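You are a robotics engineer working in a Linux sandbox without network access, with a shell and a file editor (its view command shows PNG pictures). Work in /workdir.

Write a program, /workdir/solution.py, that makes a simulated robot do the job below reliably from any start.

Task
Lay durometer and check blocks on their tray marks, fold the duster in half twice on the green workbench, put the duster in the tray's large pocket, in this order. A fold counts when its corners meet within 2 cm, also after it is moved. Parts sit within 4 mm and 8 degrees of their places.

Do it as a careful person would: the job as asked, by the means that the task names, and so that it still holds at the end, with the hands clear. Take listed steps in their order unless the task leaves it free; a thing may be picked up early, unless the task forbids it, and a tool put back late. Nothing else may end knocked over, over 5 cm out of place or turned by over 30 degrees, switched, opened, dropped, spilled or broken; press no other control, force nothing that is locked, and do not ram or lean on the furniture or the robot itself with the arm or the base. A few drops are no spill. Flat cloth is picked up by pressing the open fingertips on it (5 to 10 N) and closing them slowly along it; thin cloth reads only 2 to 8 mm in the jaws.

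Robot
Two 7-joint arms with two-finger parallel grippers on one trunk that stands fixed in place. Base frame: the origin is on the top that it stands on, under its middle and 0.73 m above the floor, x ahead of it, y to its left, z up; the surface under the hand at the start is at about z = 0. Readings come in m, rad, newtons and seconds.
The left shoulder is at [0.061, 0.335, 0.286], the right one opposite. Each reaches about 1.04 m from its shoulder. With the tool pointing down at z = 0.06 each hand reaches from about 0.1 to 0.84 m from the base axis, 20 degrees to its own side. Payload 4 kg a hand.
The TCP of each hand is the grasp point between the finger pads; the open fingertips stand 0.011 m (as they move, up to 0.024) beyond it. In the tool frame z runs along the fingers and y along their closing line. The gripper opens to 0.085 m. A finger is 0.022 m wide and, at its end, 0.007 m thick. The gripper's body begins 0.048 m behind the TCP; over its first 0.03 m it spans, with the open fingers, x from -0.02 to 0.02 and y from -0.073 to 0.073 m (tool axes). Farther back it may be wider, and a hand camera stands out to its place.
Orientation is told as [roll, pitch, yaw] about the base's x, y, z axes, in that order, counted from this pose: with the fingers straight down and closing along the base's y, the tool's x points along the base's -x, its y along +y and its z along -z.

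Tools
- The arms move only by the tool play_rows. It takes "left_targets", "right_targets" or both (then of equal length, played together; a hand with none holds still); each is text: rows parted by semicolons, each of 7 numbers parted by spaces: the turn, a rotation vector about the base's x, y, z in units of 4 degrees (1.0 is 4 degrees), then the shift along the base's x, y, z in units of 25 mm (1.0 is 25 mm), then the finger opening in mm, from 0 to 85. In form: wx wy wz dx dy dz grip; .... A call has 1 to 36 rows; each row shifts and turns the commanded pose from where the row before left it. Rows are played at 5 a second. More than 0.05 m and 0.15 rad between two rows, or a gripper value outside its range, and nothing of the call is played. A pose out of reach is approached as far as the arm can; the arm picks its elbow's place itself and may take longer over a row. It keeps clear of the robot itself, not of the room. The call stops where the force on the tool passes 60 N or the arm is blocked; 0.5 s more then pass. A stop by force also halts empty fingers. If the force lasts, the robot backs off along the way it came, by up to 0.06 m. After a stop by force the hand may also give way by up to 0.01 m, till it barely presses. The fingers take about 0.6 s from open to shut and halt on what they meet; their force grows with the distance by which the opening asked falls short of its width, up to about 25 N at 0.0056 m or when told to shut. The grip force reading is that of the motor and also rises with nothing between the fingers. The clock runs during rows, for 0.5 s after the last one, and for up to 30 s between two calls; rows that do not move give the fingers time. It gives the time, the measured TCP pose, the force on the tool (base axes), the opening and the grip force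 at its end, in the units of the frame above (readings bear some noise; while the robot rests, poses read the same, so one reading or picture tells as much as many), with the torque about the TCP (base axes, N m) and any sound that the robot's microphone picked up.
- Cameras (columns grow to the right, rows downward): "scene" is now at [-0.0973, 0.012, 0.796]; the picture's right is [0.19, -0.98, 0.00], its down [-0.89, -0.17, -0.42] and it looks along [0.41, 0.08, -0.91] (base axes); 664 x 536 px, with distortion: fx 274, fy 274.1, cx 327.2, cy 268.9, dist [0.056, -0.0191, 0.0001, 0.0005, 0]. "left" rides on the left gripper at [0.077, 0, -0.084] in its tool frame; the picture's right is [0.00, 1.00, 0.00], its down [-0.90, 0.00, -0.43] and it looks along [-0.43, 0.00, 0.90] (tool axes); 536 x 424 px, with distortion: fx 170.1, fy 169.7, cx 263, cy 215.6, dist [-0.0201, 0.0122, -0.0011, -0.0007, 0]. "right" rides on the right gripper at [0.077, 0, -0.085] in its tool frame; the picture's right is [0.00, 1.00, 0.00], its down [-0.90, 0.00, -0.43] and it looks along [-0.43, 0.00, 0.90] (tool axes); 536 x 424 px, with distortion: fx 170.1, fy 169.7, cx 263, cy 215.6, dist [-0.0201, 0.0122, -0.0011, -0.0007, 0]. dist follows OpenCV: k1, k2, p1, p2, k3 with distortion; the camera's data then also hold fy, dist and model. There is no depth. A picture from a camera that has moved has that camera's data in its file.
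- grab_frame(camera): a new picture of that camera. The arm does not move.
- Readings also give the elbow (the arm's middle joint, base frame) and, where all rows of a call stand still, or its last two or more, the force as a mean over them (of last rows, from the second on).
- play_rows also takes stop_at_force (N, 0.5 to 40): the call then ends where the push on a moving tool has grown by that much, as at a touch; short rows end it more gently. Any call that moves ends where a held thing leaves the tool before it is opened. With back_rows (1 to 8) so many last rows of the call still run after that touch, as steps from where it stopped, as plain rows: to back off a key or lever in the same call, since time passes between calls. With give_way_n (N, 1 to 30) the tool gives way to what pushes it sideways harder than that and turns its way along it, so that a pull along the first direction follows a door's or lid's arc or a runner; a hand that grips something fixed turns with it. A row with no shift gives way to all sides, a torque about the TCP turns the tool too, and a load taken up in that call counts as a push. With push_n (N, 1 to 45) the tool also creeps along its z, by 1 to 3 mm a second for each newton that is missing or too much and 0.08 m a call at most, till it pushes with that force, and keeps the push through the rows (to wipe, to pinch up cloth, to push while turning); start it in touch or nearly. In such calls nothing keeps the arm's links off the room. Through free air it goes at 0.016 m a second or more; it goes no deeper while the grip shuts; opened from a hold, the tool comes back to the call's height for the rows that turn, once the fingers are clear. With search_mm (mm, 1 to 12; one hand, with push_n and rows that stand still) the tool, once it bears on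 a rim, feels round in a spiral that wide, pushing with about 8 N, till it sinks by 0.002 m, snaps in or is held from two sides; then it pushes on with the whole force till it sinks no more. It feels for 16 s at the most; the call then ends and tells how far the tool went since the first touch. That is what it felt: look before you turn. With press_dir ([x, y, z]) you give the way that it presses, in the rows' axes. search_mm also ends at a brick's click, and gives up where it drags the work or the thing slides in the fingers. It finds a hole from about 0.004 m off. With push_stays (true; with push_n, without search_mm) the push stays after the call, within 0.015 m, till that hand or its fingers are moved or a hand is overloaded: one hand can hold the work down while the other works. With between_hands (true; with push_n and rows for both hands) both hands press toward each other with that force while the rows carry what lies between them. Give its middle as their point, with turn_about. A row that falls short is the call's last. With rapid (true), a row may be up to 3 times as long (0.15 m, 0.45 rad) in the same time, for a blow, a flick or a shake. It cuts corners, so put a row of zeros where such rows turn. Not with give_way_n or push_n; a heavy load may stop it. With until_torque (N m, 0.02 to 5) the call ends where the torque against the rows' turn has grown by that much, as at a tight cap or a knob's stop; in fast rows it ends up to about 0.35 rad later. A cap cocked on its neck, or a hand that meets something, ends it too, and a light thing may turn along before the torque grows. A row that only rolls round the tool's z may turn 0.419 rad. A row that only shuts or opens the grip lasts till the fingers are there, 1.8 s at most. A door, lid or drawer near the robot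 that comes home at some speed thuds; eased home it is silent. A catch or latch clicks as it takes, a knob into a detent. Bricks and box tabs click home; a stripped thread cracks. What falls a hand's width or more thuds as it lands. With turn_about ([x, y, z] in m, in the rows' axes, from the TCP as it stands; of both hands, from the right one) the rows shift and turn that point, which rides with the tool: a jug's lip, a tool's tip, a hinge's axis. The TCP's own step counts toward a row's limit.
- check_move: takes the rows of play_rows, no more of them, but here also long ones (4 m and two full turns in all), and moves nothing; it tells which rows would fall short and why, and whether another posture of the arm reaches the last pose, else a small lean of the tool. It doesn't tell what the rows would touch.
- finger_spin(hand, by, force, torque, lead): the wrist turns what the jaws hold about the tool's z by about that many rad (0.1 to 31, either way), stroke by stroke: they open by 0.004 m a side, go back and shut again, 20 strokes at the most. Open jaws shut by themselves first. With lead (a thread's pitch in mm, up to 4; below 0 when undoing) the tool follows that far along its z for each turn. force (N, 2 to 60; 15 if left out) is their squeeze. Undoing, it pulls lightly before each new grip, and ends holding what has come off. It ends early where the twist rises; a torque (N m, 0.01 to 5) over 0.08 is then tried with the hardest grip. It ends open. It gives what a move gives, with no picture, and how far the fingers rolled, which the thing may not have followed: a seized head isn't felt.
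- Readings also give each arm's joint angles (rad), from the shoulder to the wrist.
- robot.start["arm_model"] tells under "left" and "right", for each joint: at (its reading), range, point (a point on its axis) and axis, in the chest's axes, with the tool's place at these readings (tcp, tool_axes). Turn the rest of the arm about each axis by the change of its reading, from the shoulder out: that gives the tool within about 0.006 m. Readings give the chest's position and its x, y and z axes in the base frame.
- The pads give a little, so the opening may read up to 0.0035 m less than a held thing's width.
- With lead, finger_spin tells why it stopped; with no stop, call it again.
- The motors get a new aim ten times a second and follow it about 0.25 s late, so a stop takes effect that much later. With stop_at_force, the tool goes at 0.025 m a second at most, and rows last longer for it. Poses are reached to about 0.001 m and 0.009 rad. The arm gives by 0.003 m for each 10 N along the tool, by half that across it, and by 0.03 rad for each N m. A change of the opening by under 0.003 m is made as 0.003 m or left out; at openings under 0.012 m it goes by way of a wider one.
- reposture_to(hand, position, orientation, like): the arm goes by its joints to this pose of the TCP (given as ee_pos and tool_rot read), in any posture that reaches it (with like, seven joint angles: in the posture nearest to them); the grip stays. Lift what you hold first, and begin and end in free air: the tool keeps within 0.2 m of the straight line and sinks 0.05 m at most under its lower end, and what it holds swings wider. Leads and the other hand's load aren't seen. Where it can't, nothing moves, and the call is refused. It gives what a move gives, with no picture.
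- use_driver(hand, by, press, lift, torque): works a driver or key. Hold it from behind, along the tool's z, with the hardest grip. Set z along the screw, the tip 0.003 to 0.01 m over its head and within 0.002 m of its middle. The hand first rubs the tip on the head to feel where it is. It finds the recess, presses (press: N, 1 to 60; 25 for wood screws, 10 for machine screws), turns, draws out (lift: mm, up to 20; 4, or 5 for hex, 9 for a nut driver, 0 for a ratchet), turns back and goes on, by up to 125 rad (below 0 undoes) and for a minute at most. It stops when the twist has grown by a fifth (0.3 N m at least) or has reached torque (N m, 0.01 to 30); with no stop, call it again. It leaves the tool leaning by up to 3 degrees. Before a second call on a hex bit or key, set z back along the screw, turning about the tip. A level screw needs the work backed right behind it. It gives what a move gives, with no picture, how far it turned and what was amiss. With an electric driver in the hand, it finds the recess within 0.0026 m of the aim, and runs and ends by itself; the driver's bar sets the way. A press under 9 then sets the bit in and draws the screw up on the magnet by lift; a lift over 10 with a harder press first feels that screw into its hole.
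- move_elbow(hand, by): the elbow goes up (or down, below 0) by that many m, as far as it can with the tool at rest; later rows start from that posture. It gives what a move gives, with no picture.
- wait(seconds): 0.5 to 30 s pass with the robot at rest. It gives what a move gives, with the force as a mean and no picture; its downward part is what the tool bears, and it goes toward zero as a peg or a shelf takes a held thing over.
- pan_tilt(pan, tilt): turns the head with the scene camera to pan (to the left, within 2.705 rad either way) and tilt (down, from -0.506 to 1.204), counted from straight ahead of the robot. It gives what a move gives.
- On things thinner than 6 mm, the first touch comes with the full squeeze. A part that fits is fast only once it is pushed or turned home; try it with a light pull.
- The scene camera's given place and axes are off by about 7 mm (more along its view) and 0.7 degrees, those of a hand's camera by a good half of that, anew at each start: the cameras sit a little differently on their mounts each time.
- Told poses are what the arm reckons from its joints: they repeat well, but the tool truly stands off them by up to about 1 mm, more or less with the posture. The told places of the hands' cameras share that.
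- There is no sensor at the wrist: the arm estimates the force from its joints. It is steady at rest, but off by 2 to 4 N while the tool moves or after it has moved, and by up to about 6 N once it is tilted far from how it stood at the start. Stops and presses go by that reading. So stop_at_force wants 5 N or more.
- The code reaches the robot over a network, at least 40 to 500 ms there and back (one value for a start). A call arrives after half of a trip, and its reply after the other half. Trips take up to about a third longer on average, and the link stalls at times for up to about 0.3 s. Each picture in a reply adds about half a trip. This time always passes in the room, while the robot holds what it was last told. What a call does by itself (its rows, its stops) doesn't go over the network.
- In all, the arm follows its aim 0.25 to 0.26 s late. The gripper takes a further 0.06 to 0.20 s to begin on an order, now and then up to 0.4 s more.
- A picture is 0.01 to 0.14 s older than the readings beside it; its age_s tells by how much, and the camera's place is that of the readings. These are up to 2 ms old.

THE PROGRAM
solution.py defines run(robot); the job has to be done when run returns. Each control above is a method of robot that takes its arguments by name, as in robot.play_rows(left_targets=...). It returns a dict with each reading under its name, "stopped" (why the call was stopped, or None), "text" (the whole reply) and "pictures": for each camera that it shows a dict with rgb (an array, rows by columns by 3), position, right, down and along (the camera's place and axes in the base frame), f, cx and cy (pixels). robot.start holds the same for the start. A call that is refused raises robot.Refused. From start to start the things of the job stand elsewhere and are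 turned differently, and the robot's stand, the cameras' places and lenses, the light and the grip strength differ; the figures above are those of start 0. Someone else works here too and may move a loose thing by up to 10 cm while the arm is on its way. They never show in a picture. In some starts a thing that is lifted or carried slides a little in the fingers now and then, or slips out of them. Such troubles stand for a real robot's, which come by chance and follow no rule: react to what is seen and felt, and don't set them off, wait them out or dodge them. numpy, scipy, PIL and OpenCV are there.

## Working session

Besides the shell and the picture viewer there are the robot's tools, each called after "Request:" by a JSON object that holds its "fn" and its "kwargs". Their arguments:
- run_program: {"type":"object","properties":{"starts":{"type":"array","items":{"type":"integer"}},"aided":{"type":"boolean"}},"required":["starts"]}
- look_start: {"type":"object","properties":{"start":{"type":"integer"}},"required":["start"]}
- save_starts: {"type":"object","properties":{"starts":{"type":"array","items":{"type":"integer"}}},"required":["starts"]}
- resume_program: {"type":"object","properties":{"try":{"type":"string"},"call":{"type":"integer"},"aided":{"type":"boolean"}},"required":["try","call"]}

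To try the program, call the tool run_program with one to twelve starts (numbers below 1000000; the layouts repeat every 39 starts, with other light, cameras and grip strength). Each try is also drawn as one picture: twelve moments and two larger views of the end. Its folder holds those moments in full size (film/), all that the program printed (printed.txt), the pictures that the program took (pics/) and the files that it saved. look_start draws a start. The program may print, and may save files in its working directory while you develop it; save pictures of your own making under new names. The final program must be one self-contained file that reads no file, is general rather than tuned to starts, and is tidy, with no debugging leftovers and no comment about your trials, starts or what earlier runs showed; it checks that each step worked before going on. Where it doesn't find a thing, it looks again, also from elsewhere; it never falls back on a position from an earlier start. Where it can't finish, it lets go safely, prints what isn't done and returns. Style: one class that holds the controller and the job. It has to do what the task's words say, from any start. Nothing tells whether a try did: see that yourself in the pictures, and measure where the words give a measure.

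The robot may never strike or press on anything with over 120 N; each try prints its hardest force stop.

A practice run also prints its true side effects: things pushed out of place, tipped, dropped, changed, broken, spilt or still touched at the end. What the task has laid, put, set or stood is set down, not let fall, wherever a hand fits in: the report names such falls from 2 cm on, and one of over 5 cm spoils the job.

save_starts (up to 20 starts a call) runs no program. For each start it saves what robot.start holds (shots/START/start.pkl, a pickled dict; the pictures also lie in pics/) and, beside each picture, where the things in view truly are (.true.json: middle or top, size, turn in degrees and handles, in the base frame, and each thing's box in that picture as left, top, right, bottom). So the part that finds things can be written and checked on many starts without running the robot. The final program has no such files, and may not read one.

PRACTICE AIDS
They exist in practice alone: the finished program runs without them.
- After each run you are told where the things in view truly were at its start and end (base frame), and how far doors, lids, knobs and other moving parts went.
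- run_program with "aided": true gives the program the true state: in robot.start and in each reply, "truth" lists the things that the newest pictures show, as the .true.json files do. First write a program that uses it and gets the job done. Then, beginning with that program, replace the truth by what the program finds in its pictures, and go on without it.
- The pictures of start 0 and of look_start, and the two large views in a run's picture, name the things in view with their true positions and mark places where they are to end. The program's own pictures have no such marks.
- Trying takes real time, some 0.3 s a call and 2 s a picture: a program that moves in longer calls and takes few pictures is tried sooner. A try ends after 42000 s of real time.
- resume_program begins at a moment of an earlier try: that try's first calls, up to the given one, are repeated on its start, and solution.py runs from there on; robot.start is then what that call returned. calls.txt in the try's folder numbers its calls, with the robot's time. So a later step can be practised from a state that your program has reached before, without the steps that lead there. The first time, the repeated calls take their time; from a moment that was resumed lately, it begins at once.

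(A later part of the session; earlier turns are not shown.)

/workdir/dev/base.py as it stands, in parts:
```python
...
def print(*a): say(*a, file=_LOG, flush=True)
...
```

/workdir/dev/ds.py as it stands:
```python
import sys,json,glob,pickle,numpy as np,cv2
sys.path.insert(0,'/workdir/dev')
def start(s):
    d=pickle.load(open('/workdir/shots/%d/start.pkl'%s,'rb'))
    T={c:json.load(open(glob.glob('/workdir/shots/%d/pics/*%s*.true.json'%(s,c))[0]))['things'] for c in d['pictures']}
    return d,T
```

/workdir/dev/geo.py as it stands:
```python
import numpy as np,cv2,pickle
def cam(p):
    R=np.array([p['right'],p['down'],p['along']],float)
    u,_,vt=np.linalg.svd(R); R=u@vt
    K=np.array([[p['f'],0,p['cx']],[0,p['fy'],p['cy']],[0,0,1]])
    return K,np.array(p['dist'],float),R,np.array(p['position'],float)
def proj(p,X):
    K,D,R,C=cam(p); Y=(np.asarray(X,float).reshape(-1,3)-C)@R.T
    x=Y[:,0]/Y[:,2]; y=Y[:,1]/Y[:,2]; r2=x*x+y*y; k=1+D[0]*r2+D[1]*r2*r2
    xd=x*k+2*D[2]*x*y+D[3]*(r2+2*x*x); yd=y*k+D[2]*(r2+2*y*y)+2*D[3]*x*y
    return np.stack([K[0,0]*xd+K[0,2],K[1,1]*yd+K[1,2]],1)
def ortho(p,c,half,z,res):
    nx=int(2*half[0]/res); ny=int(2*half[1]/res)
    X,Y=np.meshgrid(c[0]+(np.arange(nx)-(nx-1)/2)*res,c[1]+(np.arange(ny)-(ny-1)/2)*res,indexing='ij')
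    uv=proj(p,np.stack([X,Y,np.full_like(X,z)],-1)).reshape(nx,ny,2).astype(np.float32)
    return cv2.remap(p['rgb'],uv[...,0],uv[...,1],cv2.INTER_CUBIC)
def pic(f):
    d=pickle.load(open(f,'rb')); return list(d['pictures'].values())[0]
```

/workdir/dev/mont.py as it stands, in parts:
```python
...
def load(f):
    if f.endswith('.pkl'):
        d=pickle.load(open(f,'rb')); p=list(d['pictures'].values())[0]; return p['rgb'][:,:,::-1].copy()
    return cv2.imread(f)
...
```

```bash
cd /workdir && cat src/e_parts.py; cat dev/hooks.py dev/mk.sh
```

```text
    def survey(self):
        """Finds the bench, the tray, the duster and, roughly, the parts."""
        view = self.view("scene", self.robot.start["pictures"]["scene"], self.gains["scene"])
        self.find_bench(view)
        self.find_marks(view)
        self.find_heap(view)
        for name in SHAPES:
            for point in self.candidates(view, name)[:1]:
                self.places[name] = Place(point, 0.0, 0.0)

    def views(self, hand, points):
        """Pictures of the bench, from the head and then from the hand above each of the points."""
        yield self.look("scene")
        for point in points:
            yield self.look_at(hand, point, 0.24, ahead=0.03)
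            yield self.look("scene")

    def find_marks(self, view):
        if not self.find_tray(view):
            points = [SHOULDER["left"][:2] + 0.4 * towards(angle) for angle in (-0.2, -0.8, 0.3)]
            if not any(self.find_tray(view) for view in self.views("left", points)):
                raise Setback("the tray was not found")

    # ----------------------------------------------------------------- parts

    def search(self, name):
        """Finds a part and measures it from close by."""
        points = [SHOULDER["right"][:2] + r * towards(angle) for r, angle in
                  ((0.25, -0.6), (0.4, 0.0), (0.3, 0.9), (0.58, 0.8), (0.42, -0.5))]
        tried = []
        for view in self.views("right", points):
            self.find_heap(view)
            for point in self.candidates(view, name)[:2]:
                if all(distance(point, other) > 0.03 for other in tried):
                    tried.append(point)
                    place = self.measure(self.nearest_hand(point), name, Place(point, 0.0, self.support(point)))
                    if place:
                        return place
        raise Setback("it was not found")

    def nearest_hand(self, point):
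        return "left" if self.radius("left", point) < 0.6 else "right"

    def support(self, point):
        return POCKET_FLOOR if outside(point, self.tray_outline()) < 0 else 0.0

    def measure(self, hand, name, place, yaw=None):
        """The part's place as seen from right above it, followed if it has moved."""
        for _ in range(3):
            self.sight = self.look_at(hand, place.point, place.base + 0.085, yaw)
            seen = self.part(self.sight, name, place.point, place.base)
            if seen is None or outside(seen.point, self.bench) > 0:
                return None
            settled, place = distance(seen.point, place.point) < 0.025, seen
            self.places[name] = place
            if settled:
                return place
        return None

    def grasp_pose(self, name, place, grasp):
        """Where the TCP is when the fingers hold the part."""
        shape = SHAPES[name]
        tilt = grasp.pitch * normal(towards(grasp.yaw))
        height = (shape.grip_height if grasp.final else 0.004) + 0.011 * abs(math.sin(grasp.pitch))
        middle = at(place.point + shape.grip_along * towards(place.angle), place.base + height + 0.005)
        return middle - attitude(grasp.yaw, tilt)[:, 2] * (tip_depth(1000 * shape.width) - 0.005), tilt

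    def grasps(self, name, place):
        """The ways to take the part, best first. A final one lets the left hand lay it on its mark."""
        shape = SHAPES[name]
        plan = plan_view(self.sight, place.point, 0.06, place.base + 0.015, 0.001)
        things = coloured(plan, "orange", *(BLOCKS if name == "durometer" else ("teal", *set(BLOCKS) - {name})))
        middle, options = place.point + shape.grip_along * towards(place.angle), []
        for hand in HANDS:
            for quarter in range(0, 4, 2 if name == "durometer" else 1):
                yaw = self.yaw_for(hand, middle, place.angle + quarter * PI / 2, 2 * PI)
                local = np.abs((plan.grid - middle) @ frame(yaw).T)
                crowded = things[(local[..., 0] < 0.014) & (np.abs(local[..., 1] - shape.width / 2 - 0.011) < 0.008)].mean()
                axis = normal(towards(yaw))
                tilt = max((self.lean(hand, at(middle, z), axis) for z in (0.03, 0.09)), key=np.linalg.norm)
                pitch = tilt @ axis
                final = hand == "left" and pitch == 0 and quarter % 2 == 0
                cost = 2 * abs(pitch) + (0.4 * quarter if final else 1.0) + 6 * crowded
                cost += 100 * self.strain(hand, at(middle, 0.03), tilt) + 0.05 * abs(yaw - self.pose(hand)[3])
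                cost += 3 * max(0.0, abs(yaw - self.easy_yaw(hand, middle)) - 2.2)
                cost += 3 * (distance(middle, SHOULDER[HANDS[hand == "left"]]) < 0.22)
                options.append((cost, Grasp(hand, yaw, pitch, final)))
        return [grasp for _, grasp in sorted(options)]

    def pick(self, name, place, choice):
        """Takes the part and lifts it a little."""
        for _ in range(3):
            grasp = self.grasps(name, place)[choice]
            hand, before = grasp.hand, place
            place = self.measure(hand, name, place, grasp.yaw)
            if place is None:
                raise Setback("it was lost from sight")
            change = wrap(place.angle - before.angle)
            if distance(place.point, before.point) < 0.012 and abs(change) < 0.2:
                break
        else:
            raise Setback("it does not lie still")
        grasp = grasp._replace(yaw=grasp.yaw + change)
        shape = SHAPES[name]
        goal, tilt = self.grasp_pose(name, place, grasp)
        if not self.move({hand: [way(goal + 0.05 * UP, grasp.yaw, 1000 * shape.width + 16, tilt), way(goal + 0.024 * UP, tilt=tilt)]}):
            raise Setback("the hand does not get to it")
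        if not self.move({hand: way(goal, tilt=tilt)}, stop_at_force=12):
            raise Setback("the fingers met something")
        self.move({hand: way(grip=0)})
        pose = self.pose(hand)
        offset = np.array([(place.point - pose[:2]) @ towards(pose[3]), place.base - pose[2]])
        hold = Hold(hand, name, grasp.pitch, offset, wrap(round((place.angle - grasp.yaw) / (PI / 2)) * PI / 2))
        self.check_hold(hold)
        self.hold = hold
        self.move({hand: way(pose[:3] + 0.03 * UP, tilt=tilt)}, step=0.02)
        self.check_hold(hold)
        return hold, grasp.final

    def holds(self, hold):
        return abs(self.width(hold.hand) - SHAPES[hold.name].width) < 0.004

    def check_hold(self, hold):
        if not self.holds(hold):
            raise Setback("it is not in the fingers")

    def held_at(self, hold, point, base, yaw):
        """The waypoint that brings the held part's underside to this point and height."""
        return way(at(point - hold.offset[0] * towards(yaw), base - hold.offset[1]), yaw, None, hold.pitch * normal(towards(yaw)))

    def route(self, hand, start, goal, margin):
        """The corners of a short way that does not lead over the duster, and the way's cost."""
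        vias = np.stack(np.meshgrid(np.arange(0.14, 0.6, 0.03), np.arange(-0.5, 0.5, 0.03)), -1).reshape(-1, 2)
        vias = np.vstack([(start + goal) / 2, vias[outside(vias, self.bench) < -0.04]])
        parts = np.linspace(0, 1, 12)[:, None, None]
        points = np.concatenate([start + parts * (vias - start), vias + parts * (goal - vias)])
        radii = self.radius(hand, points)
        inner, outer = min(0.28, *self.radius(hand, [start, goal])), max(0.66, *self.radius(hand, [start, goal]))
        barred = (radii < inner - 0.005) | (radii > outer + 0.005) | (distance(points, POSTS[0]) < 0.16)
        over = np.clip(margin - outside(points, self.heap), 0, None).max(0) if self.heap is not None else 0 * vias[:, 0]
        costs = distance(start, vias) + distance(vias, goal) + 10 * barred.any(0) + 10 * np.minimum(over, 0.06)
        best = np.argmin(costs)
        return vias[best], over[best] > 0.01, costs[best]

    def carry(self, hold, goal, yaw):
        """Carries the held part low over the bench."""
        hand, now = hold.hand, self.pose(hold.hand)
        start = now[:2] + hold.offset[0] * towards(now[3])
        via, over_heap, _ = self.route(hand, start, goal, SHAPES[hold.name].radius + 0.015)
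        share = distance(start, via) / max(distance(start, via) + distance(via, goal), 1e-6)
        middle = self.easy_yaw(hand, via) + (1 - share) * self.twist(hand) + share * (yaw - self.easy_yaw(hand, goal))
        stations = [(start, now[3])] + self.line(hand, start, via, now[3], middle) + self.line(hand, via, goal, middle, yaw)
        path = []
        for point, turn in stations[:-1]:
            position, _, _, tilt = self.held_at(hold, point, 0.085 if over_heap else CARRY, turn)
            path.append(way(position, turn, None, tilt if self.strain(hand, position, tilt) == 0 else None))
        arrived = self.move({hand: path + [self.held_at(hold, goal, CARRY, yaw)]}, step=0.04, hold=1)
        self.check_hold(hold)
        if not arrived:
            raise Setback("the hand did not get there")

    def free_spot(self, hold, for_hand):
        """A clear spot on the bench that both hands reach, and the yaw to set the part down with."""
        size, start = SHAPES[hold.name].radius, self.position(hold.hand)[:2]
        spots = np.stack(np.meshgrid(np.arange(0.16, 0.56, 0.03), np.arange(-0.33, 0.4, 0.03)), -1).reshape(-1, 2)
        room = [outside(spots, self.tray_outline()) - 0.03, -outside(spots, self.bench) - 0.025]
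        room += [distance(spots, post) - 0.15 for post in POSTS]
        room += [distance(spots, place.point) - SHAPES[name].radius - 0.025 for name, place in self.places.items() if name != hold.name]
        room += [outside(spots, self.heap) - 0.025] if self.heap is not None else []
        costs = 30 * np.clip(size - np.min(room, axis=0), 0, None) + distance(spots, start)
        for hand, reach in ((hold.hand, 0.63), (for_hand, 0.58)):
            costs += 20 * np.clip(np.abs(self.radius(hand, spots) - (reach + 0.3) / 2) - (reach - 0.3) / 2, 0, None)
        spot = min(spots[np.argsort(costs)[:25]], key=lambda spot: costs[distance(spots, spot).argmin()]
                   + self.route(hold.hand, start, spot, size + 0.015)[2] - distance(spot, start)
                   + self.route(for_hand, spot, self.in_tray(MARKS[hold.name]), size + 0.015)[2])

        def bother(yaw):
            position, _, _, tilt = self.held_at(hold, spot, 0.02, yaw)
            awkward = abs(wrap(yaw + hold.turn - self.easy_yaw(for_hand, spot)))
            return abs(yaw - self.pose(hold.hand)[3]) + 5 * max(0.0, awkward - 1.6) + 200 * self.strain(hold.hand, position, tilt)

        return spot, min(self.easy_yaw(hold.hand, spot) + np.linspace(-2.2, 2.2, 45), key=bother)

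    def lower(self, hold, point, base, yaw):
        """Lowers the held part until it bears on something, and tells at what height that was."""
        self.move({hold.hand: self.held_at(hold, point, base + 0.014, yaw)}, hold=1)
        self.check_hold(hold)
        self.move({hold.hand: self.held_at(hold, point, base - 0.002, yaw)}, stop_at_force=8, step=0.003)
        return self.position(hold.hand)[2] + hold.offset[1]

    def let_go(self, hand):
        pose, self.hold = self.pose(hand), None
        opening = min(85.0, max(20.0, 1000 * self.width(hand) + 11))
        self.move({hand: [way(grip=opening), way(pose[:3] + 0.05 * UP, tilt=pose[4:])]}, step=0.03)

    def hand_over(self, hold):
        """Sets the part down where the left hand can take it."""
        spot, yaw = self.free_spot(hold, "left")
        self.carry(hold, spot, yaw)
        self.lower(hold, spot, 0.0, yaw)
        self.let_go(hold.hand)
        self.places[hold.name] = Place(spot, yaw + hold.turn, 0.0)

    def insert(self, hold, feel):
        """Lays the held part into the recess of its mark."""
        hand, name = hold.hand, hold.name
        for _ in range(3):
            point = self.in_tray(MARKS[name])
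            yaw = self.yaw_for(hand, point, self.tray.angle - hold.turn, 2 * PI)
            self.carry(hold, point + (CAMERA_OFFSET + hold.offset[0]) * towards(yaw), yaw)
            view = self.look(hand)
            mark = self.mark(view, name, point)
            if mark is None:
                self.find_marks(self.look("scene"))
                continue
            self.note_mark(name, mark)
            if distance(mark.point, point) < 0.02:
                break
        else:
            raise Setback("its mark was not found")
        yaw += wrap(mark.angle - hold.turn - yaw)
        self.move({hand: self.held_at(hold, mark.point, CARRY, yaw)})
        base = self.lower(hold, mark.point, RECESS_FLOOR, yaw)
        if base > RECESS_FLOOR + 0.004 and feel:
            self.move({hand: way()}, push_n=10, search_mm=5)
            base = self.position(hand)[2] + hold.offset[1]
        if base > RECESS_FLOOR + 0.004:
            raise Setback("it does not go into its recess")
        self.let_go(hand)
        self.places[name] = mark

    def seated(self, name):
        """Whether the part lies on the floor of its recess."""
        mark = self.places[name]
        yaw = self.yaw_for("left", mark.point, mark.angle)
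        place = self.measure("left", name, mark, yaw)
        return place is not None and distance(place.point, mark.point) < 0.003 and abs(wrap(place.angle - mark.angle)) < 0.1

    def lay(self, name):
        """Takes one part to its mark."""
        place, insertions, mishaps = None, 0, 0
        for _ in range(12):
            try:
                place = place or self.search(name)
                if name in BLOCKS and "right" not in self.calibrated and 0.3 < self.radius("right", place.point) < 0.56:
                    self.calibrate("right", place.point, place.base + BLOCK.height)
                hold, final = self.pick(name, place, mishaps // 2 % 3)
                if not final:
                    self.hand_over(hold)
                    place, mishaps = self.places[name], 0
                    continue
                insertions += 1
                self.insert(hold, feel=insertions > 1)
                if self.seated(name):
                    return
                raise Setback("it does not sit in its recess")
            except Setback as setback:
                print("%s: %s" % (name, setback))
                mishaps += self.hold is None
                place = self.places[name] if self.recover() else None
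        raise Setback("the %s is not on its mark" % name)

    def recover(self):
        """Frees the fingers. True if they held a part, which now stands on the bench."""
        hold = self.hold
        if hold and self.holds(hold):
            try:
                self.hand_over(hold)
                return True
            except Setback:
                pose = self.pose(hold.hand)
                if self.holds(hold):
                    self.move({hold.hand: way(at(pose, -hold.offset[1]), tilt=pose[4:])}, stop_at_force=8)
        for hand in HANDS:
            if self.position(hand)[2] < 0.07 or self.grip[hand] == 0:
                self.let_go(hand)
        return False

    def lay_parts(self):
        for _ in range(3):
            self.calibrate("left", self.in_tray(MARKS["red"]), RECESS_FLOOR)
            if "left" in self.calibrated:
                break
            self.find_marks(self.look("left"))
        self.find_tray(self.look("left"))
        for name in SHAPES:
            self.lay(name)


# ---- dev hooks
import pickle, time
_LOG = open('log.txt', 'w'); _T0 = time.time(); _N = [0]
def log(*a): print(*a, file=_LOG, flush=True)
def mm(a): return '(' + ' '.join('%d' % round(1000 * v) for v in a) + ')'
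def truth(j, name): return [t for t in j.state.get('truth', []) if t['name'] == name]
def snap(j, cam, tag='', quiet=False):
    r = j.robot.grab_frame(camera=cam); j.state.update(r)
    pickle.dump(dict(j.state), open('snap_%03d_%s_%s.pkl' % (_N[0], cam, tag), 'wb')); _N[0] += 1
    d = truth(j, 'duster')
    if d:
        if not quiet: log('snap', _N[0] - 1, tag, ' '.join(mm(c) for c in d[0]['own_corners']), d[0]['lies_open'])
        return np.array(d[0]['own_corners'])
def show(j, tag, h): log(tag, 't', j.state['t'], h, mm(j.position(h)), 'F', j.state[h + '_contact_force'], 'w', j.width(h), j.state[h + '_grasp_force'])
_move = Job.move
def move(j, paths, **kw):
    ok = _move(j, paths, **kw)
    if not ok and 'stop_at_force' not in kw:
        log('  SHORT t', j.state['t'], j.state['stopped'], [l for l in j.state['text'].split('\n') if 'short' in l or 'reach' in l][:2])
        for h in paths: log('   ', h, 'miss', (j.pose(h) - j.aim[h]).round(3), 'aim', j.aim[h].round(3), j.state[h + '_joint angles'])
    return ok
Job.move = move
#!/bin/bash
# mk.sh exp "extra line"
cd /workdir; (cat src/[a-y]_*.py dev/hooks.py dev/$1.py; echo "$2") > solution.py
```

```bash
cd /workdir && cat dev/x4.py; echo ------; cat dev/e12.py
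```

```text
def pinch(j, spots, w, press=0.0015, n=7, drift=None):
    """spots: hand -> (middle, yaw); drift: hand -> vector that the middle moves while closing"""
    def P(h, ww, dz):
        p, y = spots[h]; d = (drift or {}).get(h, 0) * (1 - ww / w)
        return way(at(p + d, tip_depth(ww) + dz), y, ww, LEVEL)
    j.move({h: [P(h, w, 0.05), P(h, w, 0.008), P(h, w, -0.001)] for h in spots}, step=[0.045, 0.03, 0.005], hold=1)
    dz = {h: j.position(h)[2] - tip_depth(1000 * j.width(h)) for h in spots}
    j.move({h: [P(h, ww, dz[h] - 0.001 - press) for ww in np.linspace(w, 14, n + 1)] + [P(h, 0, dz[h] - 0.001)] for h in spots}, pressing=True, hold=1)
    for h in spots: show(j, 'shut dz %.1f' % (dz[h] * 1000), h)
def sweep(j, ends, d, pts, **kw):
    return j.move({h: [way(at(ends[h] + np.array(d) * s, z + 0.024)) for s, z in pts] for h in ends}, **kw)
def letgo(j, hs, w=22, up=0.1):
    q = {h: j.position(h) for h in hs}
    j.move({h: [way(grip=w), way(q[h] + 0.003 * UP), way(q[h] + 0.015 * UP), way(q[h] + up * UP)] for h in hs}, step=0.03)
def gaps(C, pairs=((1, 0), (2, 0), (3, 0))): return ' '.join(mm(C[a] - C[b]) for a, b in pairs)
def worst(C): return 'max %d' % (1000 * max(np.linalg.norm(a - b) for a in C for b in C))
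F1P = [(1, 2), (0, 3)]
def strip(j):
    C = snap(j, 'left', 'f1'); log(truth(j, 'duster')[0]['top_z'])
    m = C[:, :2].mean(0); v = unit((C[1] + C[2] - C[0] - C[3])[:2]); return C, m, v, normal(v)
def e1(j):
    C, m, v, n = strip(j); m = (C[2, :2] + C[3, :2]) / 2
    o = m + n * 0.170; yl = j.yaw_for('left', o, heading(n) + PI / 2); N = m + n * 0.014; yr = j.yaw_for('right', N, heading(n), 2 * PI)
    j.travel({'left': way(at(o - n * 0.02, 0.1), yl, 40), 'right': way(at(N - n * 0.06 - v * 0.05, 0.12), yr, 59)})
    pinch(j, {'left': (o - n * 0.02, yl)}, 40, drift={'left': -n * 0.016}, n=4)
    C = snap(j, 'left', 'O'); print('O', gaps(C, F1P), j.width('left'))
    pinch(j, {'right': (N, yr)}, 59)
    C = snap(j, 'right', 'N'); print('N', gaps(C, F1P), j.width('right'))
    ends = {h: j.position(h)[:2] for h in HANDS}; ends['left'] += n * 0.008
    sweep(j, ends, (0, -1), [(0, 0.05), (0.04, 0.12), (0.11, 0.18)], step=0.03, hold=2)
    C = snap(j, 'left', 'hang2'); print('hang', gaps(C), j.width('left'), j.width('right'))
    sweep(j, ends, (0, -1), [(0.11, 0.15), (0.07, 0.12), (-0.07, 0.025), (-0.09, 0.012)], step=0.025)
    letgo(j, list(ends), 30, 0.1)
    C = snap(j, 'left', 'f2'); print('f2', gaps(C), worst(C))
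def e3(j, near, back):
    C, m, v, n = strip(j); c = C[2, :2] - v * back
    ends = {'left': c + n * near, 'right': c + n * 0.016}; yaws = {'left': heading(n) - PI, 'right': heading(n)}
    spots = {h: (ends[h], j.yaw_for(h, ends[h], yaws[h], 2 * PI)) for h in ends}
    j.travel({h: way(at(ends[h] + v * (0.05 if h == 'left' else -0.1), 0.12), spots[h][1], 59) for h in ends})
    pinch(j, spots, 59)
    C = snap(j, 'right', 'pinch'); print('pinch', gaps(C, F1P), j.width('left'), j.width('right'))
    half = (near - 0.016) / 2 + 0.001; mid = (ends['left'] + ends['right']) / 2
    def both(mid, a, z): return {h: way(at(mid + s * half * towards(a), z), spots[h][1] + a, None, LEVEL) for h, s in (('left', -1), ('right', 1))}
    st = [both(mid - v * 0.02, 0, 0.08), both(mid - v * 0.1, 0, 0.25), both(mid - v * 0.12, 0, 0.33)] + [both(np.array([0.42 + 0.025 * k, 0.0]), -PI / 8 * k, 0.36) for k in range(1, 5)]
    j.move({h: [s[h] for s in st] for h in HANDS}, step=0.035, hold=3)
    C = snap(j, 'scene', 'hang'); print('hang', gaps(C, F1P), j.width('left'), j.width('right'))
    ends = {h: j.position(h)[:2] - [0.08, 0] for h in HANDS}; L = 0.28
    sweep(j, ends, (-1, 0), [(-0.05, L + 0.012), (0.01, L - 0.01), (0.19, L - 0.18)], step=0.035)
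    C = snap(j, 'right', 'half'); snap(j, 'left', 'half'); print('half', gaps(C, F1P))
    goal = C[[0, 3], :2].mean(0) + [-0.034, 0.016]
    ends = {'right': goal, 'left': goal + [0, 2 * half]}
    sweep(j, ends, (-1, 0), [(0.15, 0.12), (0.11, 0.115), (0.02, 0.028), (0, 0.016)], step=0.03)
    C = snap(j, 'right', 'over'); print('over', gaps(C))
    letgo(j, list(ends), 40, 0.1)
    C = snap(j, 'right', 'f2'); print('f2', gaps(C), worst(C))
def e5(j, w=40):
    C = snap(j, 'left', 'f2'); print('f2', gaps(C), worst(C)); log(truth(j, 'duster'))
    p = np.array(SPINE); v = np.array([0, -1.0]); y = j.yaw_for('left', p, PI, 2 * PI)
    j.travel({**j.parking('right'), 'left': way(at(p + v * w / 2000, 0.1), y, w)}); snap(j, 'left', 'before')
    pinch(j, {'left': (p + v * w / 2000, y)}, w, drift={'left': v * 0.4 * w / 1000}, n=4)
    C = snap(j, 'left', 'pinch'); print('pinch', gaps(C), j.width('left'))
    q = j.position('left'); T = np.array([0.367, 0.345 + 0.05])
    j.move({'left': [way(q + [0, 0.03, 0.04]), way(at(T + [0, -0.17], 0.095)), way(at(T + [0, -0.05], 0.08)), way(at(T, 0.042))]}, step=0.025)
    C = snap(j, 'left', 'in'); print('in', gaps(C), j.width('left'))
    letgo(j, ['left'], 30, 0.12)
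    C = snap(j, 'left', 'end'); print('end', gaps(C), worst(C))
def iron(j):
    C, m, v, n = strip(j); m = (C[2, :2] + C[3, :2]) / 2 + n * 0.150; y = j.yaw_for('left', m, heading(-n), 2 * PI); yr = j.yaw_for('right', m, heading(-n), 2 * PI)
    def P(a, z): return {'left': way(at(m + v * a, tip_depth(66) + z), y, 66, LEVEL), 'right': way(at(m + v * (a - 0.175), tip_depth(66) + z), yr, 66, LEVEL)}
    j.travel(P(0.115, 0.06))
    st = [P(a, z) for a in (0.115, 0.088, 0.06) for z in (0.035, 0.01, -0.001, -0.001, 0.035)]
    j.move({h: [s[h] for s in st] for h in HANDS}, step=0.02)
    j.move({h: way(j.position(h) + 0.08 * UP) for h in HANDS})
    C = snap(j, 'left', 'iron'); t = truth(j, 'duster')[0]; print('iron', gaps(C, F1P), t['top_z'], [mm(c) for c in t['corners']])
def e2(j, near, far, order):
    C, m, v, n = strip(j); m = (C[2, :2] + C[3, :2]) / 2
    ends = {'left': m + n * near, 'right': m + n * far}; yaws = {'left': heading(n) - PI, 'right': heading(n)}
    spots = {h: (ends[h], j.yaw_for(h, ends[h], yaws[h], 2 * PI)) for h in ends}
    j.travel({h: way(at(ends[h] + v * (0.1 if h == 'left' else -0.1), 0.12), spots[h][1], 59) for h in ends})
    for hs in order:
        pinch(j, {h: spots[h] for h in hs}, 59); C = snap(j, hs[0], 'pinch2'); print('pinch', gaps(C, F1P))
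    ends['left'] = ends['left'] + n * 0.002
    sweep(j, ends, (0, -1), [(0, 0.05), (0.04, 0.12), (0.11, 0.17)], step=0.03, hold=2)
    C = snap(j, 'left', 'hang2'); print('hang', gaps(C), j.width('left'), j.width('right'))
    sweep(j, ends, (0, -1), [(0.11, 0.15), (0.07, 0.12), (-0.07, 0.025), (-0.09, 0.01)], step=0.025)
    letgo(j, list(ends), 30, 0.1)
    C = snap(j, 'left', 'f2'); print('f2', gaps(C), worst(C))
def touch(j, spots, w):
    def P(h, dz): return way(at(spots[h][0], tip_depth(w) + dz), spots[h][1], w, LEVEL)
    j.move({h: [P(h, 0.05), P(h, 0.008), P(h, -0.001)] for h in spots}, step=[0.045, 0.03, 0.005], hold=1)
    return {h: j.position(h)[2] - tip_depth(1000 * j.width(h)) for h in spots}
def gather(j, spots, dz, w, press=0.0015, n=7):
    def P(h, ww, d): return way(at(spots[h][0], tip_depth(ww) + dz[h] - 0.001 - d), spots[h][1], ww, LEVEL)
    j.move({h: [P(h, ww, press) for ww in np.linspace(w, 14, n + 1)] + [P(h, 0, 0)] for h in spots}, pressing=True, hold=1)
    for h in spots: show(j, 'shut dz %.1f' % (dz[h] * 1000), h)
def e6(j, near, far, side, w=59):
    C, m, v, n = strip(j); m = (C[2, :2] + C[3, :2]) / 2 + v * side
    ends = {'left': m + n * near, 'right': m + n * far}; yaws = {'left': heading(n) - PI, 'right': heading(n)}
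    spots = {h: (ends[h], j.yaw_for(h, ends[h], yaws[h], 2 * PI)) for h in ends}
    j.travel({h: way(at(ends[h] + v * (0.1 if h == 'left' else -0.1), 0.12), spots[h][1], w) for h in ends})
    dz = touch(j, spots, w)
    for h in ('right', 'left'):
        gather(j, {h: spots[h]}, dz, w); C = snap(j, h, 'pinch2'); print('pinch', gaps(C, F1P), j.width(h))
    ends['left'] = ends['left'] + n * 0.002
    sweep(j, ends, (0, -1), [(0, 0.05), (0.04, 0.12), (0.11, 0.17)], step=0.03, hold=2)
    C = snap(j, 'left', 'hang2'); print('hang', gaps(C), j.width('left'), j.width('right'))
    sweep(j, ends, (0, -1), [(0.11, 0.15), (0.07, 0.12), (-0.07, 0.025), (-0.09, 0.01)], step=0.025)
    letgo(j, list(ends), 30, 0.1)
    C = snap(j, 'left', 'f2'); print('f2', gaps(C), worst(C))
def tips(p, z, yaw, tilt, grip=None, w=0): return way(at(p, z) - attitude(0, tilt)[:, 2] * tip_depth(w), yaw, grip, tilt)
def stamp(j, spec):
    """spec: hand -> (tip, inward)"""
    ys = {h: j.yaw_for(h, spec[h][0], heading(spec[h][1]) - PI / 2) for h in spec}
    def P(h, s, z): return tips(spec[h][0] + spec[h][1] * s, z, ys[h], LEVEL, 0)
    j.travel({h: P(h, 0.004, 0.06) for h in spec})
    j.move({h: [P(h, s, z) for s, z in ((0.004, 0.02), (0.018, 0.003), (0.02, -0.001), (0.02, -0.001), (0.008, -0.001), (0.008, 0.02), (0.008, 0.1))] for h in spec}, step=[0.03, 0.005, 0.005, 0.005, 0.005, 0.02, 0.04])
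def lay(j, ends, d, lean, zend, L=0.17):
    d = np.array(d, float); q = {h: j.pose(h) for h in ends}
    def P(h, s, z, a): return tips(ends[h] + d * s, z, None, normal(d) * a)
    j.move({h: [way(q[h][:3] + 0.05 * UP), way(at((q[h][:2] + ends[h] - 0.2 * d) / 2, 0.15)), P(h, -0.2, L, 0)] for h in ends}, step=0.03, hold=2)
    C = snap(j, 'left', 'hang'); print('hang', gaps(C), *[j.width(h) for h in ends])
    j.move({h: [P(h, -0.2, 0.15, 0), P(h, -0.16, 0.12, 0.15 * lean), P(h, -0.03, zend + 0.015, lean), P(h, 0, zend, lean)] for h in ends}, step=0.025)
    q = {h: j.pose(h) for h in ends}; out = {h: -attitude(0, q[h][4:])[:, 2] for h in ends}
    j.move({h: [way(grip=16), way(q[h][:3] + 0.01 * out[h], tilt=q[h][4:]), way(q[h][:3] + 0.045 * out[h], tilt=q[h][4:]), way(at(ends[h], 0.16), tilt=LEVEL)] for h in ends}, step=0.03)
def e7(j, lean, zend, w=59):
    j.grip = {h: 0 for h in HANDS}
    j.move({h: way(j.position(h) + 0.006 * UP) for h in HANDS}); letgo(j, HANDS, up=0.06)
    C = snap(j, 'left', 'flat')
    stamp(j, {'left': (C[1, :2], unit([-1, -1])), 'right': (C[0, :2], unit([-1, 1]))})
    C = snap(j, 'left', 'ironed'); snap(j, 'right', 'ironed'); print('ironed', [mm(c) for c in C], truth(j, 'duster')[0]['top_z'])
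    e8(j, lean, zend, w)
def e8(j, lean, zend, w=59):
    C = snap(j, 'left', 'flat')
    L, R = C[[1, 2], :2].mean(0), C[[0, 3], :2].mean(0); v = unit(L - R)
    ends = {'left': L - 0.016 * v, 'right': R + 0.016 * v}; spots = {h: (p, j.yaw_for(h, p, heading(v))) for h, p in ends.items()}
    j.travel({h: way(at(ends[h], 0.09), spots[h][1], w) for h in ends})
    gather(j, spots, touch(j, spots, w), w)
    lay(j, {h: p + [0.04, 0] for h, p in ends.items()}, (1, 0), lean, zend)
    C = snap(j, 'left', 'f1'); snap(j, 'right', 'f1'); t = truth(j, 'duster')[0]; print('f1', gaps(C, F1P), t['top_z'], [mm(c) for c in t['corners']])
def run(robot):
    j = Job(robot); j.grip = {h: 1000 * j.width(h) for h in HANDS}
    EXP(j)
------
def go(b, paths, **kw): b.move({h: [(p, None, None) for p in ps] for h, ps in paths.items()}, **kw)
def letgo(b, hs, w=22, up=0.1):
    q = {h: b.pos(h) for h in hs}
    b.move({h: [(None, None, w), (q[h] + [0, 0, 0.003], None, w), (q[h] + [0, 0, 0.015], None, w), (q[h] + [0, 0, up], None, w)] for h in hs}, step=0.03)
def shop(b, ends, d, L, idx, off, z1):
    hs = list(ends); d = np.array(d, float)
    def at(pts): return {h: [P(ends[h] + d * s, z + 0.024) for s, z in pts] for h in hs}
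    q = {h: b.pos(h) for h in hs}
    go(b, {h: [P(q[h][:2] + d * 0.05, 0.12), P(q[h][:2] + d * 0.1, 0.3), P(ends[h] - d * 0.08, L + 0.06)] for h in hs}, step=0.035, hold=3)
    TC(b, 'scene', 'hang')
    go(b, at([(-0.05, L + 0.012), (0.01, L - 0.01), (0.21, L - 0.2)]), step=0.035)
    C = TC(b, 'left', 'half'); b.snap('right', 'half')
    goal = {h: C[idx[h], :2].mean(0) + off[h] for h in hs}
    go(b, {h: [P(goal[h] + d * s, z + 0.024) for s, z in [(0.17, 0.13), (0.13, 0.125), (0.02, z1 + 0.012), (0, z1)]] for h in hs}, step=0.03)
    TC(b, 'left', 'over')
    letgo(b, hs)
    C = TC(b, 'left', 'fold'); b.snap('right', 'fold')
    return C
def run(robot):
    b = Base(robot); b.grip = {h: 0 for h in HANDS}
    go(b, {h: [b.pos(h) + [0, 0, 0.006]] for h in HANDS}); letgo(b, HANDS)
    C = TC(b, 'left', 'flat')
    U = {'left': unit([-1, -1]), 'right': unit([-1, 1])}; I = {'left': 1, 'right': 0}
    scoop(b, {h: (C[I[h], :2] - 0.004 * U[h], U[h], b.yaw_for(h, C[I[h]], ang(U[h]) - PI / 2)) for h in HANDS}, 40, 0, 0.0015, 0.5, T=0.001, above=0.03, n=3)
    TC(b, 'left', 'pinch')
    C = shop(b, {'left': np.array([0.55, 0.172]), 'right': np.array([0.55, -0.128])}, [-1, 0], 0.30, {'left': [2], 'right': [3]}, {'left': [-0.015, -0.015], 'right': [-0.015, 0.015]}, 0.012)
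    u = unit([-1, -1]); c = C[[1, 2], :2]; m = c.mean(0); p = m + u * (((c - m) @ u).min() - 0.004)
    v = np.array([0, -1.0]); pn = np.array([C[2, 0] - 0.14, c[:, 1].max() + 0.004])
    b.move({'left': (P(pn + [-0.02, 0.05], 0.13), 0, 40), 'right': (P(p + [0, -0.05], 0.13), 0.75 * PI, 40)})
    scoop(b, {'right': (p, u, 0.75 * PI), 'left': (pn, v, 0)}, 40, 0, 0.002, 0.5, above=0.03, n=3)
    TC(b, 'left', 'pinch2')
    w = b.pos('right')[0] - b.pos('left')[0]
    C = shop(b, {'right': np.array([0.53, 0.15]), 'left': np.array([0.53 - w, 0.15])}, [0, -1], 0.31, {'left': [0, 3], 'right': [0, 3]}, {'left': [-0.015 - w, -0.015], 'right': [-0.015, -0.015]}, 0.014)
    m = C[:, :2].mean(0); p = m + [-0.08, -0.166]; v = np.array([0, 1.0])
    b.move({'right': ([0.4, -0.35, 0.25], None, None)}); b.move({'left': (P(p, 0.15), PI, 55)}); TC(b, 'left', 'before')
    scoop(b, {'left': (p, v, PI)}, 55, 0, 0.001, 0.5, T=0.004, above=0.03, n=3)
    q = b.pos('left'); T = np.array([0.367, 0.345])
    go(b, {'left': [q + [0, 0.03, 0.06], q + [0, 0.1, 0.2], P(T + [0, 0.09], 0.22)]}, step=0.03, hold=3); TC(b, 'scene', 'carry')
    go(b, {'left': [P(T + [0, y], z + 0.032) for y, z in [(0.09, 0.15), (0.06, 0.125), (-0.05, 0.025), (-0.065, 0.012)]]}, step=0.03)
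    letgo(b, ['left'], 30, 0.15); TC(b, 'left', 'end')
```

View /workdir/start0/pics/000_scene.png

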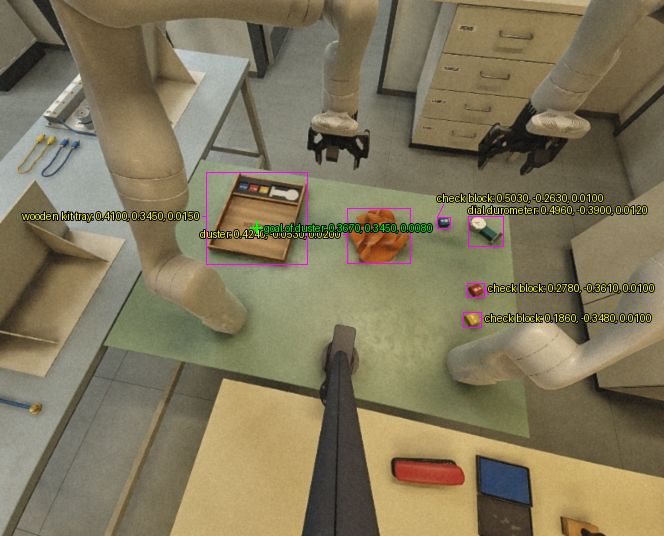

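```bash
cd /workdir && ls runs/037_start1 runs/016_start1 runs/025_start9 | head -120; cat runs/037_start1/log.txt | cut -c1-250; cat dev/view.py dev/lib.py dev/crop.py dev/lv.py; python3 -c "
import json;print(json.dumps([t for t in json.load(open('shots/1/pics/000_scene.true.json')) if t['name']=='duster']))" 2>&1 | head -20; ls shots/1 shots/1/pics
```

```text
runs/016_start1:
calls.txt
film
film.png
log.txt
pics
printed.txt
snap_000_left_flat.pkl
snap_001_left_pinch.pkl
snap_002_scene_hang.pkl
snap_003_left_half.pkl
snap_004_right_half.pkl
snap_005_left_over.pkl
snap_006_left_fold.pkl
snap_007_right_fold.pkl
snap_008_left_pinch2.pkl
snap_009_scene_hang.pkl
snap_010_left_half.pkl
snap_011_right_half.pkl
snap_012_left_over.pkl
snap_013_left_fold.pkl
snap_014_right_fold.pkl
snap_015_left_before.pkl
snap_016_scene_carry.pkl
snap_017_left_end.pkl
solution.py

runs/025_start9:
calls.txt
film
film.png
log.txt
look_001.pkl
look_002.pkl
look_003.pkl
look_004.pkl
look_005.pkl
look_006.pkl
look_007.pkl
look_008.pkl
look_009.pkl
look_010.pkl
look_011.pkl
look_012.pkl
look_013.pkl
look_014.pkl
look_015.pkl
look_016.pkl
look_017.pkl
look_018.pkl
look_019.pkl
look_020.pkl
look_021.pkl
look_022.pkl
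look_023.pkl
look_024.pkl
look_025.pkl
look_026.pkl
look_027.pkl
look_028.pkl
look_029.pkl
look_030.pkl
look_031.pkl
look_032.pkl
look_033.pkl
look_034.pkl
look_035.pkl
pics
printed.txt
solution.py

runs/037_start1:
calls.txt
film
film.png
log.txt
pics
printed.txt
snap_000_left_f1.pkl
snap_001_right_pinch2.pkl
snap_002_left_pinch2.pkl
snap_003_left_hang2.pkl
snap_004_left_f2.pkl
solution.py
snap 0 f1 (515 -148 3) (538 165 2) (541 172 1) (538 -153 1) 0.51
0.022
shut dz 2.1 t 82.3 right (517 10 26) F [1.3, -0.2, 1.5] w 0.0043 5.0
snap 1 pinch2 (537 -122 2) (558 133 2) (558 148 4) (577 -127 1) 0.47
shut dz 2.3 t 85.7 left (400 14 26) F [-3.3, -1.6, -0.8] w 0.0047 3.6
snap 2 pinch2 (517 -124 2) (536 136 2) (534 152 4) (555 -136 1) 0.42
snap 3 hang2 (529 -102 28) (540 -92 40) (537 -86 20) (547 -87 19) 0.06
snap 4 f2 (530 -46 2) (518 -12 3) (520 -43 1) (541 -51 1) 0.27
import sys,glob; sys.path.insert(0,'/workdir/dev')
from geo import *; from mont import *
cols,w=int(sys.argv[1]),int(sys.argv[2])
ims=[];lab=[]
for f in sys.argv[3:]:
    d=pickle.load(open(f,'rb')); p=pic(f)
    im=p['rgb'][:,:,::-1].copy()
    for du in [t for t in d.get('truth',[]) if t['name']=='duster']:
        for k,q in enumerate(proj(p,du['own_corners'])):
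            if np.abs(q).max()<2000: cv2.circle(im,tuple(np.round(q).astype(int)),3,(255,0,0),1)
    im=im[:380,120:580] if im.shape[1]>600 else im[:330]
    ims.append(im); lab.append(f.split('start',1)[1][:-4].replace('snap_',''))
cv2.imwrite('/workdir/v/a.png',mont(ims,cols,w,lab))
import sys,glob,json,os,pickle
import numpy as np,cv2
np.set_printoptions(precision=4,suppress=True,linewidth=200)
src=''.join(open(f).read() for f in sorted(glob.glob('/workdir/src/[a-y]_*.py')))
exec(compile(src,'sol','exec'),globals())
sys.path.insert(0,'/workdir/dev')
from ds import start
from mont import mont
class Fake:
    def __init__(s,d): s.start=d
def job(s):
    d,T=start(s); return Job(Fake(d)),d,T
def loadpic(f):
    p=json.load(open(f[:-4]+'.json')); p['rgb']=cv2.imread(f)[:,:,::-1]; return p
def bgr(x): return (np.clip(x,0,1)[:,:,::-1]*255).astype(np.uint8)
def lookv(f):
    d=pickle.load(open('/workdir/runs/'+f,'rb')); j=Job.__new__(Job); j.mounts={d['camera']:d['mount']}; j.state=d['state']
    return j,j.view(d['camera'],d['picture'],d['gain']),d
import sys; sys.path.insert(0,'/workdir/dev')
from geo import *; from mont import *
cols,w,x0,y0,x1,y1=map(int,sys.argv[1:7]); ims=[];lab=[]
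for f in sys.argv[7:]:
    im=pic(f)['rgb'][y0:y1,x0:x1,::-1].copy(); ims.append(cv2.resize(im,None,fx=w/(x1-x0),fy=w/(x1-x0),interpolation=cv2.INTER_CUBIC)); lab.append(f.split('/')[1][:3]+f.split('snap_')[1][:-4])
cv2.imwrite('/workdir/v/a.png',mont(ims,cols,w,lab))
from lib import *
cols,w=int(sys.argv[1]),int(sys.argv[2]); ims=[];lab=[]
for f in sys.argv[3:]:
    j,v,d=lookv(f); im=d['picture']['rgb'][:,:,::-1].copy()
    for du in [t for t in d.get('truth',[]) if t['name']=='duster']:
        for k,q in enumerate(project(v,np.array(du['own_corners']))): cv2.circle(im,tuple(np.round(q).astype(int)),3,(255,0,0),1)
    ims.append(im[:380,90:610] if im.shape[1]>600 else im[:350]); lab.append(f.replace('start','').replace('look_','')[:-4])
cv2.imwrite('/workdir/v/a.png',mont(ims,cols,w,lab))
Traceback (most recent call last):
  File "<string>", line 2, in <module>
    import json;print(json.dumps([t for t in json.load(open('shots/1/pics/000_scene.true.json')) if t['name']=='duster']))
                                                                                                    ~^^^^^^^^
TypeError: string indices must be integers, not 'str'
shots/1:
pics
start.pkl

shots/1/pics:
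000_left.json
000_left.png
000_left.true.json
000_right.json
000_right.png
000_right.true.json
000_scene.json
000_scene.png
000_scene.true.json
```

```bash
cd /workdir && python3 dev/view.py 4 460 runs/016_start1/snap_00[0-7]*.pkl runs/037_start1/snap_00[0-4]*.pkl && python3 -c "
import json;d=json.load(open('shots/1/pics/000_scene.true.json'));print(d.keys());print(json.dumps([t for t in d['things'] if t['name']=='duster']))"; cat runs/016_start1/log.txt | cut -c1-200
```

```text
dict_keys(['time_s', 'things'])
[{"name": "duster", "centre": [0.405, -0.043, 0.018], "corners": [[0.299, -0.119, 0.017], [0.411, -0.181, 0.001], [0.513, 0.002, 0.016], [0.3, 0.073, 0.001]], "top_z": 0.066, "own_corners": [[0.502, -0.046, 0.021], [0.406, 0.041, 0.001], [0.3, 0.073, 0.001], [0.411, -0.181, 0.001]], "lies_open": 0.36, "box": [326, 168, 424, 252]}]
  snap 0 left flat [[0.571, -0.161, 0.001], [0.592, 0.157, 0.001], [0.268, 0.164, 0.001], [0.261, -0.165, 0.001]] 0.97 0.015
  down  t 52.3 real 36 left [0.5819, 0.1461, 0.0237] F [-2.8, -0.7, 3.0] w 0.04 0.8
  down  t 52.3 real 36 right [0.5607, -0.1505, 0.0222] F [-0.3, 1.0, 0.4] w 0.0499 0.5
  scoop t 58.9 real 107 left [0.5808, 0.1419, 0.0252] F [-3.5, -5.4, 5.5] w 0.0031 4.5
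  scoop t 58.9 real 107 right [0.5588, -0.1455, 0.025] F [-0.3, 2.4, 2.2] w 0.004 3.7
  snap 1 left pinch [[0.551, -0.154, 0.0], [0.581, 0.143, 0.001], [0.289, 0.167, 0.001], [0.272, -0.161, 0.001]] 0.93 0.014
  short left [-0.     0.004 -0.004 -0.006  0.004  0.009] goal [ 0.63   0.172  0.36   2.362 -0.011 -0.038] [0.185, 0.716, -0.236, 0.674, 0.159, 1.733, 0.454]
  snap 2 scene hang [[0.629, -0.132, 0.326], [0.63, 0.176, 0.331], [0.593, 0.172, 0.036], [0.593, -0.156, 0.048]] 0.18 0.345
  snap 3 left half [[0.338, -0.133, 0.091], [0.339, 0.173, 0.099], [0.544, 0.174, 0.007], [0.522, -0.152, 0.001]] 0.65 0.111
  snap 4 right half [[0.338, -0.133, 0.091], [0.339, 0.173, 0.099], [0.544, 0.174, 0.007], [0.522, -0.152, 0.001]] 0.65 0.111
  snap 5 left over [[0.504, -0.141, 0.003], [0.529, 0.159, 0.01], [0.541, 0.171, 0.007], [0.538, -0.153, 0.001]] 0.51 0.022
  snap 6 left fold [[0.515, -0.148, 0.003], [0.538, 0.165, 0.002], [0.541, 0.172, 0.001], [0.538, -0.153, 0.001]] 0.51 0.022
  snap 7 right fold [[0.515, -0.148, 0.003], [0.538, 0.165, 0.002], [0.541, 0.172, 0.001], [0.538, -0.153, 0.001]] 0.51 0.022
  down  t 78.1 real 194 right [0.5305, 0.16, 0.0238] F [1.0, -0.1, 2.6] w 0.04 1.0
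  down  t 78.1 real 194 left [0.4014, 0.1562, 0.0238] F [-3.7, -2.0, 5.6] w 0.0409 0.9
  scoop t 80.4 real 211 right [0.5289, 0.1604, 0.0255] F [-1.0, -1.1, 1.8] w 0.0015 29.3
  scoop t 80.4 real 211 left [0.4031, 0.1551, 0.0256] F [-0.9, -3.0, 5.7] w 0.0037 29.6
  snap 8 left pinch2 [[0.52, -0.133, 0.002], [0.53, 0.159, 0.002], [0.547, 0.177, 0.001], [0.558, -0.144, 0.001]] 0.48 0.021
  snap 9 scene hang [[0.525, 0.213, 0.051], [0.538, 0.236, 0.346], [0.407, 0.265, 0.269], [0.484, 0.208, 0.019]] 0.1 0.359
  short right [ 0.     0.2    0.19   0.012  0.158 -0.169] goal [ 0.53  -0.06   0.134  2.343  0.    -0.   ] [0.731, 0.737, -0.152, 0.754, 0.12, 1.426, -1.621]
  short left [ 0.002  0.226  0.199  0.013 -0.014  0.031] goal [ 0.404 -0.06   0.134 -0.009 -0.    -0.   ] [-0.447, 0.487, -1.351, 1.531, 0.442, 1.513, 2.229]
  snap 10 left half [[0.514, 0.143, 0.008], [0.536, 0.142, 0.302], [0.433, 0.212, 0.227], [0.477, 0.192, 0.001]] 0.1 0.326
  snap 11 right half [[0.514, 0.157, 0.009], [0.536, 0.142, 0.302], [0.438, 0.213, 0.227], [0.477, 0.192, 0.001]] 0.1 0.326
  snap 12 left over [[0.524, 0.138, 0.023], [0.483, 0.152, 0.013], [0.434, 0.091, 0.002], [0.472, 0.2, 0.005]] 0.29 0.035
  snap 13 left fold [[0.524, 0.138, 0.023], [0.487, 0.157, 0.002], [0.434, 0.091, 0.002], [0.472, 0.201, 0.004]] 0.29 0.034
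  snap 14 right fold [[0.524, 0.138, 0.023], [0.487, 0.157, 0.002], [0.434, 0.091, 0.002], [0.472, 0.201, 0.004]] 0.29 0.034
  snap 15 left before [[0.524, 0.138, 0.023], [0.487, 0.157, 0.002], [0.434, 0.091, 0.002], [0.472, 0.201, 0.004]] 0.29 0.034
  down  t 106.5 real 345 left [0.3992, 0.0082, 0.0226] F [-2.8, -0.6, -0.5] w 0.0549 0.1
  scoop t 108.2 real 356 left [0.3994, 0.0081, 0.027] F [-1.5, -1.7, -2.7] w 0.0 23.7
  snap 16 scene carry [[0.519, 0.122, 0.022], [0.479, 0.138, 0.002], [0.43, 0.069, 0.002], [0.463, 0.181, 0.004]] 0.3 0.034
  snap 17 left end [[0.519, 0.122, 0.022], [0.479, 0.138, 0.002], [0.43, 0.069, 0.002], [0.463, 0.181, 0.004]] 0.3 0.034
```

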